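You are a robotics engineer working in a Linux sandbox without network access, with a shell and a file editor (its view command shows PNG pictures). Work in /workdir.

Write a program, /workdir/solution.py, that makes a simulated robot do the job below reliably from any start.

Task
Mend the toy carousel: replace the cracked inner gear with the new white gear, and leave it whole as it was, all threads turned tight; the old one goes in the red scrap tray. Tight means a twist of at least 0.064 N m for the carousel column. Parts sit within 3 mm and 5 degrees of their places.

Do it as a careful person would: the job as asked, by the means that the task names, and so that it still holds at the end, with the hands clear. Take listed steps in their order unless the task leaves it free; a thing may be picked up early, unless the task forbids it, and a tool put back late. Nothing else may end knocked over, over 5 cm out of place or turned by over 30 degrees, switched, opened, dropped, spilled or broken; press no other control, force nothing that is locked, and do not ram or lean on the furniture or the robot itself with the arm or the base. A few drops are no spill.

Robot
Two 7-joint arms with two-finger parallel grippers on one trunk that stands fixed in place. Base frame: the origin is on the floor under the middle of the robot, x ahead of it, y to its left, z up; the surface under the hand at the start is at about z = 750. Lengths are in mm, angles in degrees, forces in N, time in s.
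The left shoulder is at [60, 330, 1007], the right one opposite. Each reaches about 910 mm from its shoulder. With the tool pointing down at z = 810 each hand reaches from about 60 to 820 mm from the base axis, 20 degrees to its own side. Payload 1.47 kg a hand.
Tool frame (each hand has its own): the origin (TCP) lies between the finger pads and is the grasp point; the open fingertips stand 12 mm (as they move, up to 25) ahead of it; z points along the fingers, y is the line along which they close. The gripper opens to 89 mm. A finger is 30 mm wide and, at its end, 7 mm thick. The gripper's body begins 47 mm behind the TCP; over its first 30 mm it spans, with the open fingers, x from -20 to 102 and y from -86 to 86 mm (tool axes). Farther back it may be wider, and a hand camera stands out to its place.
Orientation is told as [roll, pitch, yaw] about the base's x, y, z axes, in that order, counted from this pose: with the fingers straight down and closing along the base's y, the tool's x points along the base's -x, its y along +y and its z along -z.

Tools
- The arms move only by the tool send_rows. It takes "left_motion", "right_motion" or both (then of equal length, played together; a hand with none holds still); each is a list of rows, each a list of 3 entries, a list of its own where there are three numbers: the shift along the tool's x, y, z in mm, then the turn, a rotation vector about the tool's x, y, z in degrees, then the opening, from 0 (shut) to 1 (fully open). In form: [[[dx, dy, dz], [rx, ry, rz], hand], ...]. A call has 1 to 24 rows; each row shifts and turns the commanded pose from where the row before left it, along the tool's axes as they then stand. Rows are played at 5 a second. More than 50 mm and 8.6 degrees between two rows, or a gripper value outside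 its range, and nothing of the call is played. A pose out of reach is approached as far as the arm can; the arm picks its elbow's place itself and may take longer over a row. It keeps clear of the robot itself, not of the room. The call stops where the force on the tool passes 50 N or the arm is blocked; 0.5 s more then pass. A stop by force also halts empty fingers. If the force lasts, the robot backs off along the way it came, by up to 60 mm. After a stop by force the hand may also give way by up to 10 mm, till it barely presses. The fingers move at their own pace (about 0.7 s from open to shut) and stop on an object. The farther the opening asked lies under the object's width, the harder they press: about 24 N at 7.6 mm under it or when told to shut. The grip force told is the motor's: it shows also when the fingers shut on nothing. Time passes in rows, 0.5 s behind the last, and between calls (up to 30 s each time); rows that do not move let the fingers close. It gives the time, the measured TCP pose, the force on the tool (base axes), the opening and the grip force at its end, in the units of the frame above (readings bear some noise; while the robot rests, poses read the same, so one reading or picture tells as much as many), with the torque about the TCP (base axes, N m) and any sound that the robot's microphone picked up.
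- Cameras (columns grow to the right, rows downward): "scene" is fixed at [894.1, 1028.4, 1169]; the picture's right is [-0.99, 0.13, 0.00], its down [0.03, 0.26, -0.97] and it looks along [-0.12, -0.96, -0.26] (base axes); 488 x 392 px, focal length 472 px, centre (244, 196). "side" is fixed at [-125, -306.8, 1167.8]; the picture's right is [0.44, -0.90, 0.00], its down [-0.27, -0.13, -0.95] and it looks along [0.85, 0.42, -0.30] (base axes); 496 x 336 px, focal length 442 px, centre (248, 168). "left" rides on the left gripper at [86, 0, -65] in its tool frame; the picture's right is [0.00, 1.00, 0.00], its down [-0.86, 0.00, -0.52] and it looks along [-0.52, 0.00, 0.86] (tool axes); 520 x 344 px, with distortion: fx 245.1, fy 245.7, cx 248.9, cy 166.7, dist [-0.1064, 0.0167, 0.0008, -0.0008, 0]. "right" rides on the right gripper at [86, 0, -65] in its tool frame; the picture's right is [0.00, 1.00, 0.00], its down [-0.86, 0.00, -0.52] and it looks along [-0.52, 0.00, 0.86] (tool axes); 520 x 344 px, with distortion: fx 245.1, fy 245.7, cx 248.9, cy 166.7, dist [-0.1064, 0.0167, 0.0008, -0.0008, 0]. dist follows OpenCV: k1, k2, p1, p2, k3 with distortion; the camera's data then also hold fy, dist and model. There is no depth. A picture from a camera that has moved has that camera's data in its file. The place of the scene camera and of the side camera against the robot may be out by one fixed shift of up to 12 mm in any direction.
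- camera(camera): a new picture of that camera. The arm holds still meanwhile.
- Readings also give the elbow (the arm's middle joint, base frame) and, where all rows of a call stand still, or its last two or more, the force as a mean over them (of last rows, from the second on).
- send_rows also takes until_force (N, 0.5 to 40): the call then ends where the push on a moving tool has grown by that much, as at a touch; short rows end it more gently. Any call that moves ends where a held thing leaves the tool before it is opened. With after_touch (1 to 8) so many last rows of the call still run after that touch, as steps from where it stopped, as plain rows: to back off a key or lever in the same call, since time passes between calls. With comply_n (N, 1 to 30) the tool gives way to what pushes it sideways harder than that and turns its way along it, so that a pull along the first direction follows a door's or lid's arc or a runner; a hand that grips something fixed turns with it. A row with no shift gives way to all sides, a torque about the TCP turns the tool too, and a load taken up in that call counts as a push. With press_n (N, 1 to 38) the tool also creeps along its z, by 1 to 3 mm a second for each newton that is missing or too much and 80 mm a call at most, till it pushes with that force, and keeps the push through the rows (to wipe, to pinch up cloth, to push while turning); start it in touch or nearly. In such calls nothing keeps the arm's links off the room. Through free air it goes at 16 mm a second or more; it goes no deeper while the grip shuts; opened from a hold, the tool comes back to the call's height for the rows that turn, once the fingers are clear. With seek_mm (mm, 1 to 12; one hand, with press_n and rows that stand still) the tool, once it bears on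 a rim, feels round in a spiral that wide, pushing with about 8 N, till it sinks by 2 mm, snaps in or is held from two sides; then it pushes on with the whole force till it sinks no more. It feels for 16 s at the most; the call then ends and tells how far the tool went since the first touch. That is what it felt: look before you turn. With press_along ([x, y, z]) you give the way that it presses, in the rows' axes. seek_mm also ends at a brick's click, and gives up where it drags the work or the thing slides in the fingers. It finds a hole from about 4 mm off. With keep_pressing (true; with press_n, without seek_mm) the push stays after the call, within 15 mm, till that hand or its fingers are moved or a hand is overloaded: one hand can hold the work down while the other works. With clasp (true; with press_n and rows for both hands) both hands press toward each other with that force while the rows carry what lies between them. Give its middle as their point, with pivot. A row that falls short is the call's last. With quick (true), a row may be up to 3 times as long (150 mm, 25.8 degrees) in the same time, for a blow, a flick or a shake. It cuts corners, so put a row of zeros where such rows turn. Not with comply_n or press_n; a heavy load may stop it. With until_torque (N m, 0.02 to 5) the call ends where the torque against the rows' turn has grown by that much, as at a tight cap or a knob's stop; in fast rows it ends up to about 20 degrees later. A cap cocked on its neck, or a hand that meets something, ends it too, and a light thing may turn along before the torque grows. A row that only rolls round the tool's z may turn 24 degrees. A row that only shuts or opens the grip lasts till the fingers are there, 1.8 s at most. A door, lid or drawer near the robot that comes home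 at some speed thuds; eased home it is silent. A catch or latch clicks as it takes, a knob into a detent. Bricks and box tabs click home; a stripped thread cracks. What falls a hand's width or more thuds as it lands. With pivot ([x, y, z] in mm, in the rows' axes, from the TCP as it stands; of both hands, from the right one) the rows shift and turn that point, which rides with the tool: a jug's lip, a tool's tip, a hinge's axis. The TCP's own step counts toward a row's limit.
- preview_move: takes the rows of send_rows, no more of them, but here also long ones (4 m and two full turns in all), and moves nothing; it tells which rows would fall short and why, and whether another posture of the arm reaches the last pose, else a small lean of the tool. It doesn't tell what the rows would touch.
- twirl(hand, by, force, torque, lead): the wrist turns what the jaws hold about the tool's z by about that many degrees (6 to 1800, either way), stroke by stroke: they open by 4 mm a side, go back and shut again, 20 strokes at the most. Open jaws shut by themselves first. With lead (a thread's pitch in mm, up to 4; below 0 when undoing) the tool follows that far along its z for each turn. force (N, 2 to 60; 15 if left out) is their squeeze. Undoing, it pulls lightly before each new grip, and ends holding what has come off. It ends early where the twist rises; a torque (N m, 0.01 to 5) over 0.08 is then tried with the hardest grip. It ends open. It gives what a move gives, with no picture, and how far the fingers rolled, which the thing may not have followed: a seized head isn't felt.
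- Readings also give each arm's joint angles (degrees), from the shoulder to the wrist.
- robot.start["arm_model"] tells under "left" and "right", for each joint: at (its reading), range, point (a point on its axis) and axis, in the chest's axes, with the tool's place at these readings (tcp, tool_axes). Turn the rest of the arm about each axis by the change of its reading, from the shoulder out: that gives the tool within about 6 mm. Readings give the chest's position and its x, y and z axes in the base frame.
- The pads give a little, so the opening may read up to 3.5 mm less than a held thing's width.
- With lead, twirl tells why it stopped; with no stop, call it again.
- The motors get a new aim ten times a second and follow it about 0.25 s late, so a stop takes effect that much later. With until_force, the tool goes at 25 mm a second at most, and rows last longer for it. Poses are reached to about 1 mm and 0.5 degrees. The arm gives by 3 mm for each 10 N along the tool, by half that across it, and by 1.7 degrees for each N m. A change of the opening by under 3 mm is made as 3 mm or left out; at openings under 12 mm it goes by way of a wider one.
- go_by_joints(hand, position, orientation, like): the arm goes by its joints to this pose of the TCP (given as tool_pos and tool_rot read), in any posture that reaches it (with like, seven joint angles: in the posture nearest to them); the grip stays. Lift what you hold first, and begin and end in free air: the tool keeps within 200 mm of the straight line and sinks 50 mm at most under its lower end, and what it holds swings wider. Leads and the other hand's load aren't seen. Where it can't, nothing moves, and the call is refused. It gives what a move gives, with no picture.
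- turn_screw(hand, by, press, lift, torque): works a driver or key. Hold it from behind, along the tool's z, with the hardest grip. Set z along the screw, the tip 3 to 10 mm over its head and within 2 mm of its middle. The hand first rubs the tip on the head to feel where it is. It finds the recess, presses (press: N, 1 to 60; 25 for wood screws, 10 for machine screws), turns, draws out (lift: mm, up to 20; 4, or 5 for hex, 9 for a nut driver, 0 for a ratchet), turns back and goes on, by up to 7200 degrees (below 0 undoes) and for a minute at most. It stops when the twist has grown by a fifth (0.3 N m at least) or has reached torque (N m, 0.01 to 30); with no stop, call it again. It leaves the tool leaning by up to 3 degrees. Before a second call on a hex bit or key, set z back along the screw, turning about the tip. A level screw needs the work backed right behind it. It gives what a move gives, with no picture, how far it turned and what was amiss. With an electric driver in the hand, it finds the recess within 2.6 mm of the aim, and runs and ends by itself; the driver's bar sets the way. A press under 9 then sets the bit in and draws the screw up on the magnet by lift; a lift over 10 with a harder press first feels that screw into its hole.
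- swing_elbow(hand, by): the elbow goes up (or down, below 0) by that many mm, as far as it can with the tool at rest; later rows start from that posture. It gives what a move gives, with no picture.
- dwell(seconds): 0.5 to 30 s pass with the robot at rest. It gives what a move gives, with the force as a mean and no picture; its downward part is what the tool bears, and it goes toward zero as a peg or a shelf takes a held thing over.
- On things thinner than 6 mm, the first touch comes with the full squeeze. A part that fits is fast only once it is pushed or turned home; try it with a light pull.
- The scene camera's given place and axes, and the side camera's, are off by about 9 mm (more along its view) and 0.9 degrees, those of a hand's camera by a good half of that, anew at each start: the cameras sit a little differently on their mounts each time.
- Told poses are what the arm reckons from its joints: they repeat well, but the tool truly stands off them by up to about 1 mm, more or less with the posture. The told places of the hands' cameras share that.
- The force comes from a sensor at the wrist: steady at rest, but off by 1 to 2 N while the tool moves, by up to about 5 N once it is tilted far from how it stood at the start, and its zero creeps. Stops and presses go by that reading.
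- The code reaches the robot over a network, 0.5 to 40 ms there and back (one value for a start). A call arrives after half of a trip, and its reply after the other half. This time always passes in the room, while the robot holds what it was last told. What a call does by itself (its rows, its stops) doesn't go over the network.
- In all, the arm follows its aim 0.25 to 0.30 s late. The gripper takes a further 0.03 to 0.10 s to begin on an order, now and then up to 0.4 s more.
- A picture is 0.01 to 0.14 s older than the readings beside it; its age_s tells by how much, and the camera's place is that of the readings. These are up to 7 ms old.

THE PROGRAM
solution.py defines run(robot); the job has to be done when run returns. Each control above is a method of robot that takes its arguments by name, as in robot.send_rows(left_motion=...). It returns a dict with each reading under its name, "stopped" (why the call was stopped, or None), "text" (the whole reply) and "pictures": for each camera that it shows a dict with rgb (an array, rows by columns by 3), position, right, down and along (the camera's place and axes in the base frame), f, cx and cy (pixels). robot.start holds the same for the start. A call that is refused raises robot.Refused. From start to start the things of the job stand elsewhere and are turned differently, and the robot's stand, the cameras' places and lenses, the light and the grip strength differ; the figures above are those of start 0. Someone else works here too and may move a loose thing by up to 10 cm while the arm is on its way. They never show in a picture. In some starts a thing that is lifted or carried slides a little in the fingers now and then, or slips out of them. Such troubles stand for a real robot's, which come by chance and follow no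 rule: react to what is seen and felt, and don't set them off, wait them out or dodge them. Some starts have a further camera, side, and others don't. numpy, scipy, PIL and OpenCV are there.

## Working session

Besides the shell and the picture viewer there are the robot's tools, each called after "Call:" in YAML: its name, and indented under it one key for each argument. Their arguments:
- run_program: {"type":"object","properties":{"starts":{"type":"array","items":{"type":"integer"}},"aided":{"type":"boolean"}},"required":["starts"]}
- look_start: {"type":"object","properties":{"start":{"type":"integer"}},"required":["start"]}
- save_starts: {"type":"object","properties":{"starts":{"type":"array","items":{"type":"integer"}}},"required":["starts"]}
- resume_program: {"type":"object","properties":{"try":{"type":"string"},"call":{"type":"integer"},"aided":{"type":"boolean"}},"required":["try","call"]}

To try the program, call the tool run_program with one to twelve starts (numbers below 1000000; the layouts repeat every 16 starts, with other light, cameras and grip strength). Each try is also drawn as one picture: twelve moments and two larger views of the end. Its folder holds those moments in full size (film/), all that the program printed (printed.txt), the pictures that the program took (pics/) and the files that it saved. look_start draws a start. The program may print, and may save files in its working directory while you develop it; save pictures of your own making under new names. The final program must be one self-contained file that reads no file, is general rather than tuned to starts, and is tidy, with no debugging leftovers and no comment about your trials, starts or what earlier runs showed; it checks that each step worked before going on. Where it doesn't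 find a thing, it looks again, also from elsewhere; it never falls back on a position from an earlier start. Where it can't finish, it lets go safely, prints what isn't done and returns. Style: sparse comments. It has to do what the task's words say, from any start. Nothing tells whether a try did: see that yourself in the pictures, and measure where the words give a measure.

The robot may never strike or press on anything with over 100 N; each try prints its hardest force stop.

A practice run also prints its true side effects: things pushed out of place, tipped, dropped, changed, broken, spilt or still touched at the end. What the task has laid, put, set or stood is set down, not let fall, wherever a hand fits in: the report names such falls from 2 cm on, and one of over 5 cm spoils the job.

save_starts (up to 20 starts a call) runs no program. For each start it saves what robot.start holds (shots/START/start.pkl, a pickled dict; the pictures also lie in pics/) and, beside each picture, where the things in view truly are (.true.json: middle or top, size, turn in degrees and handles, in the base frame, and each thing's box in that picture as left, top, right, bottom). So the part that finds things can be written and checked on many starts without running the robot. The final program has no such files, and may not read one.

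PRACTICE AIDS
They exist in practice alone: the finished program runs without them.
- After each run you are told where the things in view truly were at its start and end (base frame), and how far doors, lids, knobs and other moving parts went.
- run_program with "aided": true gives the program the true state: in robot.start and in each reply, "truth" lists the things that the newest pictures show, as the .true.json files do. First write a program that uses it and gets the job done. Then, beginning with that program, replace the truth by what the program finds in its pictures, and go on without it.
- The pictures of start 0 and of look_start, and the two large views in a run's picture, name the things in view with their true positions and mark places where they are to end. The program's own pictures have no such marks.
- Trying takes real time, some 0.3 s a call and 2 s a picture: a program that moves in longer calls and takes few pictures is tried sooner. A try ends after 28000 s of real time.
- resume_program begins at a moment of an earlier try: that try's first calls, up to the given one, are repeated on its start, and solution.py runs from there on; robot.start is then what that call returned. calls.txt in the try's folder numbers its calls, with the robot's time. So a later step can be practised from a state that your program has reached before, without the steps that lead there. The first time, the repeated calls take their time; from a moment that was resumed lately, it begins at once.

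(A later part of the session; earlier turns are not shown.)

```bash
cd /workdir && cat src/f_job.py
```

```text
# ---------------------------------------------------------------- the job

TRAY, DISH = (Part(name, tuple(Ring(paint, 27, 0, 18, x=x, y=y) for x in (-30, 0, 30) for y in (-30, 0, 30)))
              for name, paint in (("scrap tray", "red"), ("spares dish", "blue")))
TRAY_FLOOR = 4.0
OUTER_PARTS = (CANOPY, COLUMN, PLATFORM, COVER, WHEEL)
GEARS = (OLD_GEAR, NEW_GEAR)
UPRIGHT_REACH = 708.0
THREAD_START = 101.3
THREAD_TURN = 1440.0
SLIDE = 24.0  # how far a load may slide down in the fingers and still be held
MISFIT = 4.5  # a part that stands this much too high is not on its seat
TIGHT = 0.064
TURNS = (0, -20, 20, -45, 45, -90, 90)
# the room that the hand needs around a small part
ELBOW_ROOM = {COLUMN: 32, WHEEL: 34, NEW_GEAR: 32, BASE: 80}


@dataclass
class Load:
    """A held part: its foot and axes in the tool's axes, and the tilt at which it is upright."""
    part: Part
    foot: np.ndarray
    axes: np.ndarray
    tilt: float
    drop: float = 0.0


class Job:
    def __init__(self, robot):
        readings = dict(robot.start)
        self.arms = [Arm(robot, name, readings) for name in ("left", "right")]
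        self.start_views = [View(picture) for picture in robot.start["pictures"].values()]
        self.arm = self.main = self.arms[0]
        self.table = TABLE
        self.pose = {}
        self.built = [BASE, OLD_GEAR, WHEEL, COVER, PLATFORM, COLUMN, CANOPY]
        self.load = None
        self.idle_force = 0.0
        self.map = None
        self.blocked = []
        self.lost = None
        self.undone = 0.0
        self.gear_tilt = 0
        self.plan = {}
        self.old_yaw = {}
        self.pin = np.array([PIN_RADIUS, 0, 0])
        self.steps = ([("take off", self.remove, part) for part in OUTER_PARTS] + [("scrap", self.scrap, OLD_GEAR)]
                      + [("fit", self.fit, part) for part in (NEW_GEAR,) + OUTER_PARTS[::-1]])

    # ------------------------------------------------------------ moving about

    def stow(self, arm):
        place = at(arm.shoulder[:2] + 300 * heading(30 * arm.side), 1120)
        arm.move(arm.nearest(at(arm.aim, max(arm.aim[2], 1040)), arm.yaw, arm.tilt))
        arm.asked = FULL_OPEN
        arm.move(place, arm.outward(place), 0)

    def use(self, arm):
        if arm is not self.arm:
            self.stow(self.arm)
            self.arm = arm

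    def obstacles(self, but=()):
        """Middle, radius and top of all that is known to stand on the table."""
        held = self.load.part if self.load else None
        things = [(placed(np.array([ring.x, ring.y, 0]), pose)[:2], ring.outer, pose[2] + ring.high)
                  for part, pose in self.pose.items() if part not in (*but, held) for ring in part.shape]
        if PLATFORM in self.pose and PLATFORM not in (*but, held):
            things.append((self.pose[PLATFORM][:2], HORSE_RADIUS + 8, self.pose[PLATFORM][2] + HORSE_HEIGHT))
        things += [(xy, 0, self.table + 100) for xy in (self.map.clutter[::5] if self.map else ())]
        return (np.array(column) for column in zip(*things))

    def clearance(self, tcp, yaw, tilt, part):
        hull = hand_hull(part.width + 20) @ tool_axes(0, tilt, yaw).T + tcp
        xy, radius, top = self.obstacles(but=(part, TRAY, DISH))
        return np.maximum(norm(hull[:, None, :2] - xy) - radius, hull[:, 2:] - top).min()

    def cruise_height(self, start, end):
        """The lowest height for the TCP at which hand and load pass over everything on the way."""
        way = np.linspace(start[:2], end[:2], 30)
        xy, radius, top = self.obstacles()
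        gap = norm(xy[:, None] - way).min(1) - radius
        hang, wide = (self.load.part.grip + SLIDE, self.load.part.radius + 12) if self.load else (34, 0)
        return max(top[gap < wide].max(initial=self.table + 10) + hang, top[gap < 70].max(initial=0) + 34,
                   top[gap < 130].max(initial=0) - 20)

    def go(self, tcp, yaw=None, tilt=None, step=40):
        stopped = self.arm.move(tcp, yaw, tilt, step)
        self.check_load()
        if stopped or norm(self.arm.tcp - tcp) > 12:
            raise Mishap(f"the hand did not get where it was sent ({stopped or 'out of reach'})")

    def travel(self, tcp, yaw, tilt):
        """Up, across and down to this pose, or as near to it as the arm reaches."""
        arm = self.arm
        tcp = arm.nearest(tcp, yaw, tilt)
        height = max(self.cruise_height(arm.aim, tcp), tcp[2])
        # the wrist cannot tilt inward while it is high up
        first_tilt, last_tilt = max(arm.tilt, 0), max(tilt, 0)
        if height > arm.aim[2] + 1:
            self.go(arm.nearest(at(arm.aim, height), arm.yaw, first_tilt), tilt=first_tilt)
        if abs(yaw - arm.yaw) > 70 and abs(arm.tilt) < 1 and not self.load:
            arm.roll(np.clip(yaw - arm.outward(tcp), -Arm.TWIST, Arm.TWIST) + arm.outward(arm.aim) - arm.yaw + 0.01)
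        self.go(arm.nearest(at(tcp, height), yaw, last_tilt), yaw, last_tilt, 30 if self.load else 45)
        if height > tcp[2] + 1 or tilt < 0:
            self.go(tcp, tilt=tilt, step=25)

    def lower(self, z, step=3):
        """Down until something is touched; tells whether it was."""
        stopped = self.arm.move(at(self.arm.aim, z), step=step, until_force=3)
        self.check_load()
        return bool(stopped)

    def settle(self, point, goal, tilt):
        """Bring this point of the tool over the goal, by the measured pose."""
        arm = self.arm
        for _ in range(3):
            if norm((arm.tcp + arm.axes @ point)[:2] - goal[:2]) < 0.35:
                break
            yaw = arm.yaw
            arm.sync()
            self.go(at(goal[:2] - (tool_axes(0, tilt, yaw) @ point)[:2], arm.tcp[2]), yaw, tilt)

    # ------------------------------------------------------------ getting to know the place

    def overlook(self, xy, z=1150):
        """Look straight down on a place from high up."""
        arm = self.arm
        place = at(arm.shoulder[:2] - heading(arm.outward(xy)) * np.clip(arm.radius(xy) - 40, 380, 640), z)
        if self.pose:
            self.travel(place, arm.outward(place), 31)
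        else:
            self.go(place, arm.outward(place), 31)
        return self.look()

    def look(self):
        view = self.arm.look()
        self.check_load()
        if self.load:
            self.measure_slide(view)
            view.hide_part(self.load.part, self.load_pose())
        return view

    def sweep(self, xy):
        arm = self.arm
        radius = np.clip(arm.radius(xy), 460, 640)
        for turn in np.degrees(250 / radius) * np.array([0, -1, 1]):
            yield self.overlook(arm.shoulder[:2] - radius * heading(arm.outward(xy) + turn))

    def find_carousel(self):
        guess, strength = find_canopy(self.start_views)
        for arm in self.arms:
            self.stow(arm)
        places = [guess] * int(strength > 0.2) + [np.array([550.0, y]) for y in (150, 500, -200, -500)]
        for place in places:
            self.use(min(self.arms, key=lambda arm: arm.radius(place)))
            view = self.overlook(place)
            pose, score = spot(view, CANOPY.shape, upright(find_canopy([view])[0], TABLE + CANOPY.seat), 24, LOOSE)
            if score > 0.5:
                self.pose[CANOPY] = upright(pose, TABLE + CANOPY.seat, pose[3])
                self.main = min(self.arms, key=lambda arm: arm.radius(pose))
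                return
        raise Stuck("the carousel was not found")

    def calibrate(self, arm):
        """Look at the canopy from all sides to learn how this hand's camera sits; gives the views."""
        self.use(arm)
        for _ in range(3):
            xy, views, poses = self.pose[CANOPY][:2], [], []
            for view in self.calibration_views(xy):
                pose, score = spot(view, CANOPY.shape, self.pose[CANOPY], 120 if not views else 24, LOOSE)
                views.append(view)
                poses.append(pose if score > 0.5 else None)
                if score > 0.5:
                    self.pose[CANOPY] = upright(pose, self.pose[CANOPY][2], pose[3])
            good = [(view, pose) for view, pose in zip(views, poses) if pose is not None]
            if len(good) < 5 or poses[-1] is None:
                pose, score = spot(self.overlook(xy), CANOPY.shape, self.pose[CANOPY], 200)
                if score > 0.5:
                    self.pose[CANOPY] = pose
                continue
            mount, pose, error = calibrate(*zip(*good))
            if error < 0.6:
                arm.mount, arm.gains = mount, white_balance([view for view, _ in good], pose)
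                for view in views:
                    view.aim(arm.mount).tint(arm.gains)
                return views, pose
        raise Stuck("the hand camera could not be calibrated")

    def calibration_views(self, xy):
        arm = self.arm
        yield from self.sweep(xy)
        for twist, tilt, z in ((-100, 0, 1020), (0, 30, 1030), (100, 0, 1020), (0, 0, 1012)):
            xy = self.pose[CANOPY][:2]
            yaw = arm.outward(xy) + twist
            self.travel(at(xy, z), yaw, tilt)
            yield self.look()

    def survey(self):
        self.find_carousel()
        views, pose = self.calibrate(self.main)
        self.table = pose[2] - CANOPY.seat
        for part in self.built:
            self.pose[part] = upright(pose, self.table + part.seat, pose[3])
        for view in views:
            view.hide(np.vstack([circle(r, self.table + z, np.arange(0, 360, 10.0))
                                 for r, z in ((73, 0), (83, 75), (83, 172), (14, 225))]) + at(pose, 0))
        table_map = TableMap(views, pose[:2])
        for tray, paint in ((TRAY, "red"), (DISH, "blue")):
            self.find_tray(tray, paint, views)
        self.pose[NEW_GEAR] = upright(self.pose[DISH], self.table + TRAY_FLOOR)
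        table_map.measure([(self.pose[part][:2], 90) for part in (BASE, TRAY, DISH)])
        self.map = table_map
        helper = min(self.arms, key=lambda arm: arm.radius(self.pose[DISH]))
        self.fetcher = self.main
        if helper is not self.main and self.main.radius(self.pose[DISH]) > 800:
            self.calibrate(helper)
            self.fetcher = helper
            self.use(self.main)
            self.pose[CANOPY] = upright(pose, self.table + CANOPY.seat, pose[3])
        self.choose_spot(CANOPY)

    def find_tray(self, tray, paint, views):
        centre = self.pose[BASE][:2]
        for place in (None, *(centre + 300 * heading(self.arm.outward(centre) + turn) for turn in (90, 180, 270, 0))):
            if place is not None:
                views = [self.overlook(place)]
            found = TableMap(views, centre).trays(paint)
            if found:
                self.pose[tray] = upright(found[0][0], self.table, found[0][1])
                return
        raise Stuck(f"the {tray.name} was not found")

    # ------------------------------------------------------------ finding parts

    def guide(self):
        """The topmost part that is centred on the spindle."""
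        return [part for part in self.built if part not in GEARS][-1]

    def shape_of(self, part):
        if part in self.built and part in (COLUMN, WHEEL):
            under = PLATFORM if part is COLUMN else BASE
            return part.shape + lifted(under, under.seat - part.seat)
        return part.shape

    def see(self, view, part, radius):
        """Find the part in this view near its last known place, and note where it is."""
        if part in GEARS and part in self.built:
            if not self.see(view, BASE, radius):
                return False
            pose, score = spot(view, part.shape, self.pose[part], 2)
            if score > 0.3 and norm(pose[:2] - self.pose[part][:2]) < 2.5:
                self.pose[part] = pose
            return True
        pose, score = spot(view, self.shape_of(part), self.pose[part], radius)
        if score < 0.3:
            return False
        if part is BASE and not self.load:
            pose = self.with_base_yaw(view, pose)
        if part is PLATFORM or part is COLUMN and part in self.built:
            platform = upright(pose, pose[2] - (0 if part is PLATFORM else COLUMN.seat - PLATFORM.seat))
            yaw, plain = horse_yaw(view, platform)
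            if plain > 0.05:
                self.pose[PLATFORM][3] += wrap(yaw - self.pose[PLATFORM][3], 90)
                pose[3] = self.pose[part][3]
        self.note(part, pose)
        return True

    def with_base_yaw(self, view, pose):
        """The base's yaw is the bearing of the gear's pin; the motor's pinion beside it shows it."""
        shape = (MOTOR,) + (lifted(OLD_GEAR, OLD_GEAR.seat, PIN_RADIUS) if OLD_GEAR in self.built else ())
        scores = []
        for yaw in np.arange(0, 360, 2.5):
            turned = upright(pose, pose[2], yaw)
            scores.append(likeness(view, outline_in(view, shape, turned), turned, np.zeros((1, 2)), 2.0)[0])
        if max(scores) < 0.3:
            return pose
        return refine(view, BASE.shape + shape, upright(pose, pose[2], 2.5 * np.argmax(scores)))[0]

    def note(self, part, pose):
        self.pose[part] = pose
        if part in self.built:
            for other in self.built:
                self.pose[other][:2] = pose[:2]
                if other in GEARS:
                    self.pose[other][:2] = placed(self.pin, upright(pose, 0, self.pose[BASE][3]))[:2]

    def guesses(self, part, xy):
        """The poses that the part may have with its middle over this place."""
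        if part in self.built:
            return [upright(xy, *self.pose[part][2:4])]
        in_tray = any(norm(xy[:2] - self.pose[tray][:2]) < 45 for tray in (TRAY, DISH))
        level = self.table + TRAY_FLOOR * in_tray
        return [upright(xy, level, self.pose[part][3])] + part.fallen(xy, level)

    def inspect(self, part):
        """Measure a part from close above its supposed place; tells whether it is there."""
        for _ in range(4):
            known = part.middle(self.pose[part])
            tcp, yaw = at(known, self.pose[part][2] + max(part.grip, 80) + 50), self.arm.outward(known)
            self.travel(tcp, yaw, self.arm.least_tilt(tcp, yaw))
            view = self.look()
            if part.topple and part not in self.built:
                fits = [spot(view, part.shape, guess, 24) for guess in self.guesses(part, known)]
                self.pose[part] = max(fits, key=lambda fit: fit[1])[0]
            if not self.see(view, part, 24):
                return False
            if norm(part.middle(self.pose[part]) - known) < 20:
                return True
        return False

    def search(self, part):
        """Look from high up for a part that is not where it was, and inspect what looks like it."""
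        target = self.guide() if part in self.built else part
        last, shape = self.pose[target].copy(), self.shape_of(target)
        others = [other for other in self.pose
                  if other is not target and not (target in self.built and other in self.built)
< truncated lines 319-517 >
...           plans.append((sum(rate(p, spots)[0][norm(cells - spots[p]).argmin()] for p in waiting), spots))
        self.plan = max(plans, key=lambda plan: plan[0])[1]
        value, margin = rate(part, self.plan)
        if self.load and self.load.tilt and part is not CANOPY:
            for k in np.argsort(-value)[:250]:
                value[k] += 100 - 5 * self.best_yaw(at(cells[k], self.table))[1]
        best = value.argmax()
        if margin[best] < -4:
            raise Stuck(f"there is no room to set the {part.name} down")
        return cells[best]

    def best_yaw(self, foot):
        """The yaw at which the loaded hand has most room at this place, and how far short of ideal it is."""
        options = []
        for turn in TURNS:
            yaw = self.arm.outward(foot) + turn
            tcp = foot - tool_axes(0, self.load.tilt, yaw) @ self.load.foot
            options.append((yaw, abs(turn) / 10 + max(0, 18 - self.clearance(tcp, yaw, self.load.tilt, self.load.part))
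                            + 10 * max(0, -self.arm.spare(tcp + (0, 0, 30), yaw, self.load.tilt))))
            if options[-1][1] <= abs(turn) / 10:
                break
        return min(options, key=lambda option: option[1])

    def set_down(self):
        """Stand the load on a free place of the table."""
        part = self.load.part
        for leeway in (8, 8, SLIDE):
            foot = at(self.choose_spot(part), self.table)
            self.carry(foot + (0, 0, SLIDE + 4), self.best_yaw(foot)[0])
            self.look()
            if self.touch_down(self.table) and abs(self.load_pose()[2] - self.table) < leeway:
                self.release()
                self.pose[part][2] = self.table
                self.withdraw()
                if not self.see(self.look(), part, 24):
                    raise Mishap(f"the {part.name} does not stand where it was set down")
                return
            self.blocked.append((foot[:2], 0.6 * part.radius))
            self.withdraw()
        raise Stuck(f"the {part.name} could not be set down")

    def touch_down(self, level):
        """Lower the load until it rests; tells whether it does."""
        for _ in range(4):
            start = self.arm.tcp[2]
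            touched = self.lower(start - (self.load_pose()[2] - level) - 7 - max(self.load.drop, 0))
            if not touched or self.load_pose()[2] < level + 2 or self.arm.tcp[2] > start - 1:
                break
        return touched

    # ------------------------------------------------------------ taking apart

    def lift_off(self, part):
        self.grasp(part)
        if part in self.built:
            self.old_yaw.setdefault(part, self.pose[part][3])
            if part is COLUMN:
                self.unscrew()
            self.go(self.arm.aim + (0, 0, self.table + part.entry + 12 - self.load_pose()[2]), step=12)
            if self.pull() > 5:
                raise Mishap(f"the carousel comes up with the {part.name}")
            self.built.remove(part)
            if part is OLD_GEAR:
                self.gear_tilt = self.load.tilt
            if part is OLD_GEAR and self.see(self.look(), BASE, 8):
                self.pin = (self.pose[part][:3] - self.pose[BASE][:3]) @ pose_axes(self.pose[BASE])
        else:
            self.go(self.arm.aim + (0, 0, 25), step=12)

    def remove(self, part):
        if part not in self.built:
            self.hover(part)
        if part in self.built or tipped(self.pose[part]):
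            self.lift_off(part)
            self.set_down()

    def scrap(self, part):
        if part in self.built:
            self.visit(BASE)
        self.lift_off(part)
        arm = self.arm
        self.visit_tray()
        foot = at(self.pose[TRAY], self.table + TRAY_FLOOR)
        yaw = arm.outward(foot)
        tilt = arm.least_tilt(foot + (0, 0, part.grip + 50), yaw)
        self.travel(foot + (0, 0, 30) - tool_axes(0, tilt, yaw) @ self.load.foot, yaw, tilt)
        rim = part.radius * np.sin(np.radians(lean(self.load_pose())))
        if not self.touch_down(foot[2] + rim) or self.load_pose()[2] > foot[2] + rim + 9:
            raise Mishap("the cracked gear could not be set in the tray")
        self.release()
        self.pose[part][2] = foot[2]
        self.withdraw(90)
        view = self.look()
        if not (self.see_tray(view) and self.see(view, part, 24) and norm(self.pose[part][:2] - self.pose[TRAY][:2]) < 45):
            raise Mishap("the cracked gear is not in the tray")

    def visit_tray(self):
        """Measure the scrap tray from its near side, where the load does not hide it."""
        for _ in range(4):
            known = self.pose[TRAY][:2].copy()
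            yaw = self.arm.outward(known)
            self.travel(at(known + 65 * heading(yaw), self.table + 125), yaw, 10)
            if not self.see_tray(self.look()):
                self.find_tray(TRAY, "red", list(self.sweep(known)))
            elif norm(self.pose[TRAY][:2] - known) < 25:
                return
        raise Stuck("the scrap tray was not found")

    def see_tray(self, view):
        found = TableMap([view], self.pose[TRAY][:2], 220).trays("red")
        if found:
            self.pose[TRAY] = upright(found[0][0], self.table, found[0][1])
        return bool(found)

    # ------------------------------------------------------------ the thread

    def regrip(self, turn, home):
        """Let go of the column, turn the hand to this twist and grip it again; undo any creep of the base."""
        arm = self.arm
        self.release()
        arm.roll(arm.outward(arm.aim) + turn - arm.yaw + 0.01)
        if not self.see(self.look(), COLUMN, 8):
            raise Mishap("the column is no longer between the fingers")
        self.close_on(COLUMN, arm.yaw, 0)
        if norm(self.pose[COLUMN][:2] - home) > 5:
            self.go(at(home, arm.aim[2]), step=2)

    def column_holds(self):
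        """Whether the column holds back when it is raised a little; if not, it stays raised."""
        arm, height = self.arm, self.arm.tcp[2]
        for _ in range(8):
            arm.send([((0, 0, -1.5), (0, 0, 0))])
            holds = self.pull() > 3.2
            if holds or arm.tcp[2] > height + 3:
                break
        arm.sync()
        if holds:
            self.go(at(arm.aim, height - 1))
        return holds

    def unscrew(self):
        arm, home = self.arm, self.pose[COLUMN][:2].copy()
        for _ in range(16):
            self.regrip(-Arm.TWIST, home)
            if self.undone > THREAD_TURN + 300 and not self.column_holds():
                return
            arm.roll(2 * Arm.TWIST)
            self.undone += 2 * Arm.TWIST
            self.check_load()
        raise Stuck("the column does not come off its thread")

    def tighten(self):
        """Screw the column down from the start of its thread, with the hand at its full twist."""
        arm, home = self.arm, self.arm.tcp[:2]
        self.undone = THREAD_TURN
        for stroke in range(16):
            if stroke:
                self.regrip(Arm.TWIST, home)
            end = arm.outward(arm.aim) - Arm.TWIST
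            while arm.yaw > end + 8:
                start = arm.yaw
                stopped = arm.roll(end - start, 22 if self.undone > 250 else 6, until_torque=0.05, press_n=3)
                tight = stopped and self.snug(end - 20)
                self.undone -= start - arm.yaw
                self.check_load()
                if tight:
                    self.undone = 0.0
                    return
                if not stopped or arm.yaw > start - 1:
                    break
            if not stroke and not self.column_holds():
                self.built.remove(COLUMN)
                raise Mishap("the column has not caught its thread")
        raise Stuck("the column does not come tight")

    def snug(self, end):
        """Turn on by single degrees while the thread resists; tells whether it came tight."""
        arm, twists = self.arm, []
        while arm.yaw > end:
            arm.roll(-1.0)
            twists.append(arm.twist())
            if len(twists) > 2 and min(twists[-2:]) > 1.8 * TIGHT or twists[-1] > 3 * TIGHT:
                return True
            if len(twists) > 30 and np.median(twists[-12:]) > 1.3 * TIGHT:
                return True
            if len(twists) > 2 and max(twists[-3:]) < 0.7 * TIGHT:
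                break
        return False

    # ------------------------------------------------------------ putting together

    def fetch(self, part):
        """Take a loose part with the fingers straight down, first bringing it nearer if need be."""
        for _ in range(3):
            self.use(self.fetcher if part is NEW_GEAR and self.main.radius(self.pose[part]) > 800 else self.main)
            self.lift_off(part)
            if self.arm is self.main and (part is CANOPY or self.load.tilt == (self.gear_tilt if part is NEW_GEAR else 0)):
                return
            if self.main.radius(self.pose[part]) < UPRIGHT_REACH:
                self.blocked.append((self.pose[part][:2], 0))
            self.set_down()
        raise Mishap(f"the {part.name} could not be brought within reach")

    def seat_of(self, part):
        return placed(self.pin, self.pose[BASE])[:2] if part in GEARS else self.pose[self.guide()][:2]

    def fitting_yaw(self, part):
        """The hand's yaw for building the load in: turned as it was before, or clear of the spindle."""
        outward = self.arm.outward(self.pose[BASE])
        if part in GEARS:
            return outward + wrap(self.pose[BASE][3] - outward, 180)
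        if part is COLUMN:
            return outward + Arm.TWIST
        yaw = self.arm.yaw + self.old_yaw[part] - self.load_pose()[3]
        return outward + np.clip(wrap(yaw - outward, {CANOPY: 60, PLATFORM: 90}.get(part, 360)), -Arm.TWIST, Arm.TWIST)

    def line_up(self, part):
        """Bring the load right over its seat, after a look to see that the carousel has not moved."""
        guide = BASE if part in GEARS else self.guide()
        wide = part.radius > 50
        for aside in (40, 20, 60) if wide else (0,) if part in GEARS else (0, 0, 0):
            known, yaw = self.pose[guide].copy(), self.fitting_yaw(part)
            self.carry(at(self.seat_of(part) + aside * heading(yaw), self.table + part.entry + SLIDE), yaw)
            view = self.look()
            if (still_there(view, self.shape_of(guide), known) if wide
                    else self.see(view, guide, 24) and norm(self.pose[guide][:2] - known[:2]) < 4):
                break
        else:
            self.set_down()
            self.visit(guide)
            raise Mishap("the carousel was not where it had been")
        foot = at(self.seat_of(part), self.table + part.entry + 8)
        self.go(foot - tool_axes(0, self.load.tilt, yaw) @ self.load.foot)
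        self.settle(self.load.foot, foot, self.load.tilt)

    def slide_on(self, part):
        """Lower the load to its seat, feeling for the hole and for the mesh where it catches."""
        arm = self.arm
        level = self.table + (THREAD_START if part is COLUMN else part.seat)
        rolls = [-14, 7] if part in (NEW_GEAR, WHEEL) else []
        self.idle_force = arm.read("force")[2]
        for attempt in range(5):
            if not self.touch_down(level):
                break
            if 2.5 < self.load_pose()[2] - level < 16:
                self.look()
            high = self.load_pose()[2] - level
            doubt = max(self.load.drop, 0) if part is COLUMN and not attempt else 0
            if high + doubt < 2.5:
                return
            if high < min(16, part.entry - part.seat - 7) and part not in (COLUMN, CANOPY):
                if not rolls:
                    return
                arm.roll(rolls.pop(), 2, press_n=3)
            else:
                threaded_on = part is not COLUMN and high < part.entry - part.seat - 7
                arm.rest(2, press_n=6, seek_mm=2 if threaded_on else 4, press_along=list(map(float, -arm.axes[2])))
            arm.sync()
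            self.check_load()
        raise Mishap(f"the {part.name} did not go onto its seat")

    def fit(self, part):
        self.fetch(part)
        self.line_up(part)
        self.slide_on(part)
        self.built.append(part)
        if part is COLUMN:
            self.tighten()
        self.release()
        self.pose[part][2] = self.table + part.seat
        self.withdraw()
        view = self.look()
        high, score = height_over(view, part.shape, self.pose[part], 12)
        if high > MISFIT and score > 0.3 or not self.see(view, part, 8):
            self.lost = part
            raise Mishap(f"the {part.name} does not sit in its place")

    # ------------------------------------------------------------ the whole job

    def insist(self, step, part):
        problem = None
        for _ in range(6):
            try:
                if problem:
                    print(f"{problem}; trying again")
                    self.back_off()
                if self.lost:
                    self.recover(self.lost)
                    self.lost = None
                return step(part)
            except Mishap as mishap:
                problem = mishap
        raise Stuck(problem)

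    def back_off(self):
        """Get the hand empty and clear."""
        self.arm.sync()
        if self.load and self.load.part in self.built:
            self.touch_down(self.table + self.load.part.seat)
            self.release()
        if self.load:
            self.withdraw()
            self.set_down()
        else:
            self.arm.grip(max(self.arm.asked, self.arm.opening + 18))
            self.withdraw()

    def mend(self):
        self.survey()
        while self.steps:
            _, step, part = self.steps[0]
            self.insist(step, part)
            self.steps.pop(0)
        self.stow(self.arm)

    def give_up(self, failures):
        with suppress(*failures):
            self.back_off()
        with suppress(*failures):
            if self.load:
                self.lower(self.table)
                self.release()
                self.withdraw()
            self.stow(self.arm)


def grip_point(part, pose, yaw, tilt):
    """The TCP that has the pads on the part's axis, their lowest corner as low as with no tilt."""
    pads = placed(np.array([0, 0, part.grip - 12]), pose) + (0, 0, heading(abs(tilt)) @ (12, 15) - 12)
    return pads - 12 * tool_axes(0, tilt, yaw)[:, 2]


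def righted(pose, yaw, tilt):
    """The tilt at which a part that is gripped like this stands upright."""
    return tilt + lean(pose) * np.sign(pose[4:] @ heading(yaw - 90))


def run(robot):
    job, failures = Job(robot), (Stuck, Mishap, robot.Refused)
    try:
        job.mend()
    except failures as problem:
        job.give_up(failures)
        print(f"Stopped: {problem}.")
        print("Not done:", "; ".join(f"{verb} the {part.name}" for verb, _, part in job.steps) or "draw the hand back")
```

```bash
cd /workdir && sed -n 312,520p src/f_job.py
```

```text
    def search(self, part):
        """Look from high up for a part that is not where it was, and inspect what looks like it."""
        target = self.guide() if part in self.built else part
        last, shape = self.pose[target].copy(), self.shape_of(target)
        others = [other for other in self.pose
                  if other is not target and not (target in self.built and other in self.built)
                  and not (target in GEARS and other in (TRAY, DISH))]
        taken = [(self.pose[other][:2], other.radius + 6) for other in others]
        for count, view in enumerate(self.sweep(last[:2])):
            for other in others:
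                view.hide_part(other, self.pose[other])
            # from afar the column's own colour shows, not what it mirrors
            view.paints["teal"] = view.paint("pure teal")
            fits = [fit for guess in self.guesses(target, last)[::2]
                    for fit in matches(view, shape, guess, 300 if count else 170)]
            tries = 0
            for pose, score in sorted(fits, key=lambda fit: -fit[1]):
                xy = target.middle(pose)[:2]
                if tries < 3 and score > 0.3 and self.map.is_open(xy) and all(norm(xy - p) > r for p, r in taken):
                    self.note(target, self.guesses(target, xy)[0])
                    if self.inspect(target):
                        return
                    taken.append((xy, 15))
                    tries += 1
        self.note(target, last)
        raise Stuck(f"the {part.name} was not found")

    def visit(self, part):
        if not self.inspect(part):
            self.search(part)

    def recover(self, part):
        """Find out where a part has got to that left the fingers: onto its seat or onto the table."""
        if part in self.built:
            self.built.remove(part)
        seat = upright(self.seat_of(part), self.table + part.seat, self.pose[part][3])
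        if norm(self.pose[part][:2] - seat[:2]) < 60:
            self.travel(at(seat, self.table + part.entry + part.height + 40), self.arm.outward(seat), 0)
            high, score = height_over(self.look(), part.shape, seat, part.entry - part.seat)
            if score > 0.4:
                self.pose[part] = seat + (0, 0, high * (high > MISFIT), 0, 0, 0)
                self.built.append(part)
                return
        self.search(part)

    def stance(self, part):
        """The TCP, yaw and tilt for gripping the part where it stands."""
        arm, pose = self.arm, self.pose[part]
        outward = arm.outward(pose)
        built_in = part in self.built
        if tipped(pose):
            turns = [np.clip(wrap(bearing(pose[4:]) + k - outward), -165, 165) for k in (90, 270)]
        elif part is PLATFORM:
            turns = [wrap(pose[3] + 45 + k - outward) for k in range(0, 360, 90)]
        elif part in GEARS and built_in:
            turns = [wrap(self.pose[BASE][3] + k - outward) for k in (0, 180)]
        else:
            turns = TURNS
        feet = [pose[:3] + (0, 0, part.entry - part.seat + 12 if built_in else 30)]
        if part is CANOPY:
            feet.append(at(self.plan[part], self.table + 30) if built_in
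                        else at(self.pose[BASE], self.table + part.entry + 10))
        least = self.gear_tilt if part is NEW_GEAR else 0
        most = 60 if not built_in else 25 if part is CANOPY else 10 if part in GEARS else 0
        options = []
        for tilt in range(-25, 50, 5) if tipped(pose) else range(least, most + 1, 5):
            for turn in turns:
                yaw = outward + turn
                tcp = grip_point(part, pose, yaw, tilt)
                spare = min(arm.spare(foot + tcp - pose[:3], arm.outward(foot) + turn, tilt) for foot in feet)
                if (abs(turn) <= Arm.TWIST or tipped(pose)) and spare > 0 and -1 < righted(pose, yaw, tilt) < 66:
                    tight = max(0, 14 - self.clearance(tcp, yaw, tilt, part)) + arm.cramped(tcp, tilt)
                    cost = 170 * (tilt != least) + abs(tilt) + abs(turn) / 10 + 12 * tight
                    options.append((cost - 6 * (abs(yaw - arm.yaw) < 15), tcp, yaw, tilt))
        if not options:
            raise Stuck(f"the {part.name} is out of reach")
        return min(options, key=lambda option: option[0])[1:]

    def hover(self, part):
        """Bring the open hand over the part, wherever it now is, and measure it."""
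        for _ in range(5):
            tcp, yaw, tilt = self.stance(part)
            self.arm.asked = part.width + 20
            self.travel(tcp + (0, 0, 50), yaw, tilt)
            if not self.see(self.look(), part, 24):
                self.search(part)
                continue
            again, yaw_again, tilt_again = self.stance(part)
            if norm(again - tcp) < 10 and abs(yaw_again - yaw) < 12 and tilt_again == tilt:
                return again, yaw_again, tilt
        raise Mishap(f"the {part.name} could not be approached")

    # ------------------------------------------------------------ gripping and setting down

    def holds(self, part):
        return abs(self.arm.opening - part.width) < 3.5 and self.arm.read("finger_force") > 4

    def pull(self):
        """How hard the load draws the hand down."""
        return self.idle_force - self.arm.read("force")[2]

    def load_pose(self):
        arm, load = self.arm, self.load
        return pose_of(arm.tcp + arm.axes @ load.foot, arm.axes @ load.axes)

    def check_load(self):
        if self.load and not self.holds(self.load.part):
            part, pose = self.load.part, self.load_pose()
            self.load, self.lost = None, part
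            self.pose[part] = upright(pose, self.pose[part][2], pose[3])
            raise Mishap(f"the {part.name} slipped out of the fingers")

    def grasp(self, part):
        arm = self.arm
        tcp, yaw, tilt = self.hover(part)
        self.go(arm.nearest(at(tcp, arm.aim[2]), yaw, tilt), yaw, tilt)
        if arm.move(tcp, step=5, until_force=4):
            if arm.tcp[2] > tcp[2] + 7:
                raise Mishap(f"the fingers met something on their way to the {part.name}")
            self.go(arm.tcp + (0, 0, 1.5))
        before = self.pose[part].copy()
        if not self.see(self.look(), part, 8) or norm(self.pose[part][:2] - before[:2]) > 6:
            raise Mishap(f"the {part.name} is no longer between the fingers")
        self.close_on(part, yaw, tilt)

    def close_on(self, part, yaw, tilt):
        arm, pose = self.arm, self.pose[part]
        self.settle(np.zeros(3), grip_point(part, pose, yaw, tilt), tilt)
        self.idle_force = arm.read("force")[2]
        arm.grip(part.width - 12)
        if not self.holds(part):
            raise Mishap(f"the fingers did not close on the {part.name}")
        foot = (pose[:3] - arm.tcp) @ arm.axes * (1, 0, 1)
        tilt = righted(pose, yaw, tilt)
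        self.load = Load(part, foot, tool_axes(0, tilt, yaw - pose[3]).T, tilt)

    def measure_slide(self, view):
        """Note how far the load has slid down in the fingers."""
        load, pose = self.load, self.load_pose()
        if lean(pose) < 3 and (load.tilt < 12 or load.part is CANOPY):
            pose[2] -= SLIDE
            high, score = height_over(view, load.part.shape, pose, SLIDE + 2)
            if score > 0.5 and abs(SLIDE - high) > 1.5:
                load.foot = load.foot - (SLIDE - high) * self.arm.axes[2]
                load.drop += SLIDE - high

    def carry(self, foot, yaw):
        self.travel(foot - tool_axes(0, self.load.tilt, yaw) @ self.load.foot, yaw, self.load.tilt)

    def release(self):
        part, pose = self.load.part, self.load_pose()
        self.load = None
        self.pose[part] = upright(pose, pose[2], pose[3])
        self.arm.grip(part.width + 18)

    def withdraw(self, by=50):
        arm = self.arm
        self.go(arm.aim + (0, 0, min(by, 25)))
        self.go(arm.nearest(arm.aim + (0, 0, by - 25), arm.yaw, arm.tilt))

    def free_cells(self, part):
        """Places within reach, their distance from clutter or the edge, from known things, and their cost."""
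        cells, room, own = (a[::2, ::2].reshape((-1,) + a.shape[2:])
                            for a in (self.map.cells, self.map.room, self.map.own_top))
        radius = self.main.radius(cells)
        usable = (room > 24) & (radius > 280) & (radius < UPRIGHT_REACH + 70)
        cells, room, own = cells[usable], room[usable], own[usable]
        taken = list(self.blocked)
        for other, pose in self.pose.items():
            if other in (TRAY, DISH):
                taken += [(placed(np.array([ring.x, ring.y, 0]), pose)[:2], ring.outer) for ring in other.shape]
            elif other is not part and (other is BASE or other not in self.built):
                taken.append((pose[:2], ELBOW_ROOM.get(other, other.radius)))
        gaps = np.min([norm(cells - xy) - size for xy, size in taken], axis=0)
        return cells, room, gaps, 0.03 * norm(cells - self.pose[BASE][:2]) + 12 * ~own

    def choose_spot(self, part):
        """A free place for this part that leaves room for those still to come."""
        waiting = [part] + [p for p in self.built if p in OUTER_PARTS and p is not part and OLD_GEAR in self.built]
        if part is not NEW_GEAR and self.main.radius(self.pose[NEW_GEAR]) > 700:
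            waiting.append(NEW_GEAR)
        cells, room, gaps, cost = self.free_cells(part)
        size = {p: ELBOW_ROOM.get(p, p.radius) for p in waiting}
        beyond = np.maximum(self.main.radius(cells) - UPRIGHT_REACH, 0)
        costs = {p: cost + beyond * (0.15 if p is CANOPY else 1000) for p in waiting}
        if NEW_GEAR in costs:
            costs[NEW_GEAR] += np.maximum(self.fetcher.radius(cells) - 760, 0)
        if self.load:
            costs[part] += 1000 * np.maximum(beyond - 4 * self.load.tilt * (part is CANOPY), 0)
            costs[part] += 1000 * self.arm.cramped(cells, self.load.tilt)

        def rate(p, spots):
            left = np.min([gaps] + [norm(cells - xy) - size[q] for q, xy in spots.items() if q is not p], axis=0)
            margin = np.minimum(left - size[p], room - max(0.8 * p.radius, 30))
            return np.minimum(margin, 40) + 4 * np.minimum(margin, 14) - costs[p], margin

        random, plans = np.random.default_rng(0), []
        for attempt in range(60):
            spots = {p: xy for p, xy in self.plan.items() if p in waiting and not attempt}
            for p in sorted(waiting, key=lambda p: -p.radius + random.normal(0, 15)):
                pull = cells @ random.normal(0, 0.15, 2) + random.normal(0, 0.15) * norm(cells - self.pose[BASE][:2])
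                spots.setdefault(p, cells[(rate(p, spots)[0] + pull).argmax()])
            for p in waiting * 3:
                spots[p] = cells[rate(p, spots)[0].argmax()]
            plans.append((sum(rate(p, spots)[0][norm(cells - spots[p]).argmin()] for p in waiting), spots))
        self.plan = max(plans, key=lambda plan: plan[0])[1]
        value, margin = rate(part, self.plan)
        if self.load and self.load.tilt and part is not CANOPY:
```

```bash
cd /workdir && cat src/a_head.py src/b_parts.py src/e_arm.py
```

```text
"""Mend the toy carousel: take it apart, swap the cracked gear for the white one, rebuild it."""
from contextlib import suppress
from dataclasses import dataclass

import cv2
import numpy as np
from scipy import ndimage
from scipy.optimize import least_squares
from scipy.spatial.transform import Rotation

TABLE = 750.0
FULL_OPEN = 88.7
DOWN = np.diag([-1.0, 1.0, -1.0])


class Stuck(Exception):
    pass


def wrap(angle, period=360.0):
    return (angle + period / 2) % period - period / 2


def norm(v):
    return np.linalg.norm(v, axis=-1)


def at(xy, z):
    return np.array([xy[0], xy[1], z], float)


def heading(degrees):
    a = np.radians(degrees)
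    return np.stack([np.cos(a), np.sin(a)], -1)


def bearing(v):
    return np.degrees(np.arctan2(v[..., 1], v[..., 0]))


def circle(radius, z, degrees):
    xy = radius * heading(degrees)
    return np.concatenate([xy, np.full(xy.shape[:-1] + (1,), float(z))], -1)


def grid(centre, half, step):
    ticks = step * np.arange(-(half // step), half // step + 1)
    return np.stack(np.meshgrid(ticks, ticks, indexing="ij"), -1).reshape(-1, 2) + centre[:2]


def ramp(x, zero, one):
    return np.clip((x - zero) / (one - zero), 0, 1)


def tool_axes(roll, pitch, yaw):
    return Rotation.from_euler("xyz", [roll, pitch, yaw], degrees=True).as_matrix() @ DOWN


# A part's pose is [x, y, z of its foot, yaw, lean about x, lean about y].
def upright(xy, z, yaw=0.0):
    return np.array([xy[0], xy[1], z, yaw, 0, 0], float)


def pose_axes(pose):
    spin, tip = Rotation.from_rotvec([(0, 0, pose[3]), (*pose[4:], 0)], degrees=True).as_matrix()
    return tip @ spin


def pose_of(foot, axes):
    tip = np.degrees(np.arccos(np.clip(axes[2, 2], -1, 1))) * heading(bearing(axes[:, 2]) + 90)
    return np.r_[foot, bearing(pose_axes(np.r_[foot, 0, tip]).T @ axes[:, 0]), tip]


def placed(points, pose):
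    return points @ pose_axes(pose).T + pose[:3]


def lean(pose):
    return norm(pose[4:])


def tipped(pose):
    return lean(pose) > 15


# ---------------------------------------------------------------- the parts

@dataclass(frozen=True)
class Ring:
    """A painted upright tube; a part's shape is a few of these."""
    paint: str
    outer: float
    low: float
    high: float
    inner: float = 0.0
    x: float = 0.0
    y: float = 0.0


@dataclass(frozen=True)
class Part:
    name: str
    shape: tuple
    seat: float = 0.0    # its foot over the table when built in
    entry: float = 0.0   # its foot over the table where it first meets the spindle, pin or peg
    grip: float = 0.0    # the TCP over its foot
    width: float = 0.0   # between the fingers
    topple: float = 0.0  # its lean when it has fallen over

    @property
    def radius(self):
        return max(ring.outer for ring in self.shape)

    @property
    def height(self):
        return max(ring.high for ring in self.shape)

    def middle(self, pose):
        return placed(np.array([0, 0, self.height / 2]), pose)

    def fallen(self, xy, level):
        """The poses in which it may lie with its middle over this place."""
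        slant = np.sin(np.radians(self.topple))
        return [np.r_[xy[:2] - self.height / 2 * slant * heading(way), level + self.shape[0].outer * slant,
                      0, self.topple * heading(way + 90)] for way in range(0, 360, 12) if self.topple]


def gear(name, paint):
    shape = (Ring(paint, 19.4, 0, 6), Ring(paint, 6.8, 6, 24.5, 1.9), Ring("bore", 1.9, 6, 24.5))
    return Part(name, shape, seat=20, entry=42, grip=33.5, width=14)


PIN_RADIUS = 35.7
BASE = Part("base", (Ring("green", 70, 0, 28, 60.5), Ring("green", 65, 28, 35, 60.5),
                     Ring("grey", 60.5, 0, 20), Ring("plain", 4, 20, 96), Ring("plain", 3, 96, 108)))
MOTOR = Ring("tan", 5.5, 20, 27, x=29.3, y=-24.3)
OLD_GEAR = gear("cracked gear", "tan")
NEW_GEAR = gear("white gear", "white")
WHEEL = Part("drive wheel", (Ring("blue", 8, 0, 12), Ring("blue", 28.7, 12, 18.2),
                             Ring("blue", 11, 18.2, 54, 4), Ring("bore", 4, 18.2, 54)),
             seat=20, entry=109, grip=57.5, width=21.5, topple=30)
COVER = Part("cover", (Ring("green", 69.8, 0, 28.5, 12), Ring("gold", 21, 28.5, 43, 12),
                       Ring("plain", 12, 0, 43)),
             seat=28, entry=108, grip=54.4, width=42)
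PLATFORM = Part("platform", (Ring("yellow", 76, 0, 5), Ring("gold", 16, 5, 21.5, 4.2),
                             Ring("bore", 4.2, 5, 21.5)),
                seat=74, entry=108, grip=31.3, width=32)
COLUMN = Part("column", (Ring("gold", 15, 0, 14), Ring("teal", 15, 14, 62), Ring("gold", 15, 62, 70),
                         Ring("gold", 6, 70, 76), Ring("gold", 3.5, 76, 84)),
              seat=96, entry=108, grip=68, width=30, topple=90)
CANOPY = Part("canopy", (Ring("plain", 80, 0, 11), Ring("plain", 55, 11, 28), Ring("plain", 12, 28, 65)),
              seat=158, entry=181, grip=69, width=22.8)
HORSE_RADIUS, HORSE_HEIGHT = 58.0, 63.0
ROOF_RIM, ROOF_SLOPE = 10.5, 0.42


def lifted(part, by, x=0.0):
    return tuple(Ring(r.paint, r.outer, r.low + by, r.high + by, r.inner, r.x + x, r.y) for r in part.shape)


def first_hit(shape, eye, rays):
    """The distance along each unit ray to the shape, and the paint that it meets."""
    depth, paint = np.full(len(rays), np.inf), np.full(len(rays), "", object)
    flat = (rays[:, :2] ** 2).sum(1) + 1e-12
    for ring in shape:
        start = eye[:2] - (ring.x, ring.y)
        middle = -(rays[:, :2] @ start) / flat
        miss = start @ start - flat * middle ** 2
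        outer, inner = (np.sqrt(np.maximum(r * r - miss, 0) / flat) for r in (ring.outer, ring.inner))
        ends = np.sort(np.subtract([ring.low, ring.high], eye[2]) / (rays[:, 2:] + 1e-12))
        enter = np.maximum(ends[:, 0], middle - outer)
        enter = np.where(abs(enter - middle) < inner, middle + inner, enter)
        hit = (enter < np.minimum(ends[:, 1], middle + outer)) & (enter < depth)
        depth[hit], paint[hit] = enter[hit], ring.paint
    return depth, paint


@dataclass
class Outline:
    """Points on the visible edges of a part, in its own frame, with the paint on either side."""
    points: np.ndarray
    across: np.ndarray
    ahead: np.ndarray
    behind: np.ndarray

    def only(self, keep):
        return Outline(self.points[keep], self.across[keep], self.ahead[keep], self.behind[keep])


def outline_of(shape, eye):
    points, along = [], []
    rims = {(ring.x, ring.y, r, z) for ring in shape for r in (ring.inner, ring.outer)
            for z in (ring.low, ring.high) if r}
    for x, y, r, z in sorted(rims):
        angles = np.linspace(0, 360, int(np.clip(3 * r, 16, 90)), endpoint=False)
        points.append(circle(r, z, angles) + (x, y, 0))
        along.append(circle(1, 0, angles + 90))
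    for ring in shape:
        away = eye[:2] - (ring.x, ring.y)
        if norm(away) > ring.outer:
            sides = bearing(away) + np.degrees(np.arccos(ring.outer / norm(away))) * np.array([-1, 1])
            for z in np.arange(ring.low + 2, ring.high - 1, max(2.5, 1.2 * norm(eye) / norm(away))):
                points.append(circle(ring.outer, z, sides) + (ring.x, ring.y, 0))
                along.append(np.array([[0, 0, 1.0]] * 2))
    points, along = np.vstack(points), np.vstack(along)
    distance = norm(points - eye)
    rays = (points - eye) / distance[:, None]
    across = np.cross(rays, along)
    across /= norm(across)[:, None]
    (depth_a, ahead), (depth_b, behind) = (first_hit(shape, eye, rays + side * across) for side in (0.002, -0.002))
    _, far_ahead = first_hit(shape, eye, rays + 0.008 * across)
    _, far_behind = first_hit(shape, eye, rays - 0.008 * across)
    keep = (ahead != behind) & (np.maximum(depth_a, depth_b) > distance - 2.5)
    keep &= (ahead == far_ahead) & (behind == far_behind) & (ahead != "plain") & (behind != "plain")
    return Outline(points, across, ahead, behind).only(keep)


def canopy_outline(eye):
    """The seams between the stripes and the rim; a red stripe begins at yaw 0."""
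    points, along, ahead, behind = [], [], [], []
    for k in range(12):
        stripe, before = ("red", "white") if k % 2 == 0 else ("white", "red")
        for r in np.linspace(26, 75, 9):
            points.append(circle(r, ROOF_RIM + (80 - r) * ROOF_SLOPE, 30.0 * k))
            along.append(circle(1, -ROOF_SLOPE, 30.0 * k))
            ahead.append(before)
            behind.append(stripe)
        for angle in 30.0 * k + np.linspace(5, 25, 4):
            points.append(circle(80, ROOF_RIM, angle))
            along.append(circle(1, 0, angle + 90))
            ahead.append("")
            behind.append(stripe)
    points = np.array(points)
    across = np.cross(points - eye, along)
    outline = Outline(points, across / norm(across)[:, None], np.array(ahead, object), np.array(behind, object))
    outward = ((eye - points)[:, :2] * points[:, :2]).sum(1) / norm(points[:, :2])
    rise = eye[2] - points[:, 2]
    return outline.only((rise > -0.6 * outward) & ((outline.ahead != "") | (outward < 0.05 * rise)))


# ---------------------------------------------------------------- an arm

class Mishap(Exception):
    """A step went wrong in a way that a new attempt can mend."""


class Arm:
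    """One arm. Its tool is set by a yaw and a tilt; a tilt points the fingers toward the camera's side."""
    STRETCH = 643.0
    TWIST = 110.0
    CAMERA = np.array([86.0, 0, -65])

    def __init__(self, robot, name, readings):
        self.robot, self.name, self.readings = robot, name, readings
        self.side = 1 if name == "left" else -1
        self.shoulder = np.add(readings["chest position"], robot.start["arm_model"][name]["point"][0])
        self.mount, self.gains = np.zeros(6), np.ones(3)
        self.asked = self.opening
        self.sync()

    def read(self, what):
        return np.array(self.readings[f"{self.name}_{what}"], float)

    @property
    def tcp(self):
        return self.read("tool_pos")

    @property
    def axes(self):
        return tool_axes(*self.read("tool_rot"))

    @property
    def opening(self):
        return float(self.read("grip_width"))

    def call(self, control, **arguments):
        reply = getattr(self.robot, control)(**arguments)
        self.readings.update(reply)
        return reply

    def sync(self):
        """Take the measured pose as the one from which the next rows start."""
        self.aim, self.aim_axes = self.tcp, self.axes
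        _, self.tilt, yaw = self.read("tool_rot")
        wound = self.outward(self.aim) + self.side * self.read("joint angles")[6]
        self.yaw = wound + wrap(yaw - wound)

    def outward(self, xy):
        """The yaw that has the camera away from the shoulder and the wrist in the middle of its range."""
        return bearing(xy[..., :2] - self.shoulder[:2]) + 180

    def radius(self, xy):
        return norm(xy[..., :2] - self.shoulder[:2])

    def spare(self, tcp, yaw, tilt):
        """How much farther the arm could stretch at this pose."""
        fingers = tool_axes(0, tilt, yaw)[:, 2]
        flange = tcp - 247 * fingers - self.shoulder
        along = flange @ fingers
        return self.STRETCH - np.hypot(along, np.sqrt(norm(flange) ** 2 - along ** 2) - 76)

    def cramped(self, xy, tilt):
        """By how much this place is too near the shoulder for a tilted hand."""
        return np.maximum(280 + 4 * max(tilt, 0) - self.radius(xy), 0)

    def least_tilt(self, tcp, yaw):
        return next((tilt for tilt in range(0, 50, 5) if self.spare(tcp, yaw, tilt) > 0), 50)

    def nearest(self, tcp, yaw, tilt):
        """This place, drawn toward the shoulder until it is within reach."""
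        inward = at(heading(self.outward(tcp)), 0)
        for _ in range(8):
            tcp = tcp + inward * max(0, -self.spare(tcp, yaw, tilt))
        return tcp

    def send(self, rows, **options):
        rows = [[list(map(float, shift)), list(map(float, turn)), float(np.clip(self.asked / FULL_OPEN, 0, 1))]
                for shift, turn in rows]
        for first in range(0, len(rows), 24):
            reply = self.call("send_rows", **{f"{self.name}_motion": rows[first:first + 24]}, **options)
            if reply["stopped"]:
                break
        return reply["stopped"]

    def move(self, tcp, yaw=None, tilt=None, step=40, **options):
        """Go in a straight line; gives the reason if it was stopped."""
        yaw = self.yaw if yaw is None else yaw
        tilt = self.tilt if tilt is None else tilt
        count = int(max(1, np.ceil(norm(tcp - self.aim) / step), np.ceil(np.hypot(yaw - self.yaw, tilt - self.tilt) / 7.5)))
        rows, place, axes = [], self.aim, self.aim_axes
        for share in np.arange(1, count + 1) / count:
            next_yaw, next_tilt = self.yaw + share * (yaw - self.yaw), self.tilt + share * (tilt - self.tilt)
            next_place, next_axes = self.aim + share * (tcp - self.aim), tool_axes(0, next_tilt, next_yaw)
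            if share < 1 and step > 20:
                next_place = self.nearest(next_place, next_yaw, next_tilt)
            pieces = int(norm(next_place - place) // 49.5) + 1
            rows += [((next_place - place) @ axes / pieces, (0, 0, 0))] * (pieces - 1)
            rows.append(((next_place - place) @ axes / pieces,
                         Rotation.from_matrix(axes.T @ next_axes).as_rotvec(degrees=True)))
            place, axes = next_place, next_axes
        stopped = self.send(rows, **options)
        if stopped or norm(self.tcp - tcp) > 4:
            self.sync()
            self.tilt = tilt if abs(self.tilt - tilt) < 1.5 else self.tilt
        else:
            drift = Rotation.from_matrix(axes.T @ self.axes).as_rotvec()
            self.aim, self.aim_axes = tcp + 0.3 * (self.tcp - tcp), axes @ Rotation.from_rotvec(0.3 * drift).as_matrix()
            self.yaw, self.tilt = yaw, tilt
        return stopped

    def roll(self, by, rate=22, **options):
        """Turn about the fingers' own axis, counterclockwise as seen from above."""
        count = int(np.ceil(abs(by) / rate))
        stopped = self.send([((0, 0, 0), (0, 0, -by / count))] * count, **options)
        if stopped or options:
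            tilt = self.tilt
            self.sync()
            self.tilt = tilt
        else:
            self.aim_axes = self.aim_axes @ Rotation.from_euler("z", -by, degrees=True).as_matrix()
            self.yaw += by
        return stopped

    def rest(self, rows=1, **options):
        return self.send([((0, 0, 0), (0, 0, 0))] * rows, **options)

    def twist(self):
        """The torque about the fingers' axis that resists a clockwise turn."""
        return -self.read("ft_torque") @ self.axes[:, 2]

    def grip(self, opening):
        self.asked = opening
        self.rest()

    def look(self):
        self.rest()
        picture = self.call("camera", camera=self.name)["pictures"][self.name]
        # placed by the tool's reading, so that seeing and moving share one frame
        view = View({**picture, "position": self.tcp + self.axes @ self.CAMERA}, self.mount, self.gains)
        view.hide_fingers(self.tcp, self.axes, self.opening)
        return view


def hand_hull(opening):
    """Points on the outside of the hand, in the tool's axes."""
    side = opening / 2
    points = [(x, sign * y, z) for sign in (-1, 1)
              for half, y, z in ((15, side + 8, 24), (15, side + 14, 0), (20, side + 22, -20), (22, side + 45, -47),
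                                 (40, 60, -75), (40, 30, -75)) for x in (-half, 0, half)]
    points += [(x, y, -47) for x in (65, 102) for y in (-25, 0, 25)]
    return np.vstack([points] + [circle(48, z, np.arange(0, 360, 30.0)) for z in (-100, -130, -165, -200)]
                     + [circle(55, -247, np.arange(0, 360, 30.0)) - (76, 0, 0)])
```

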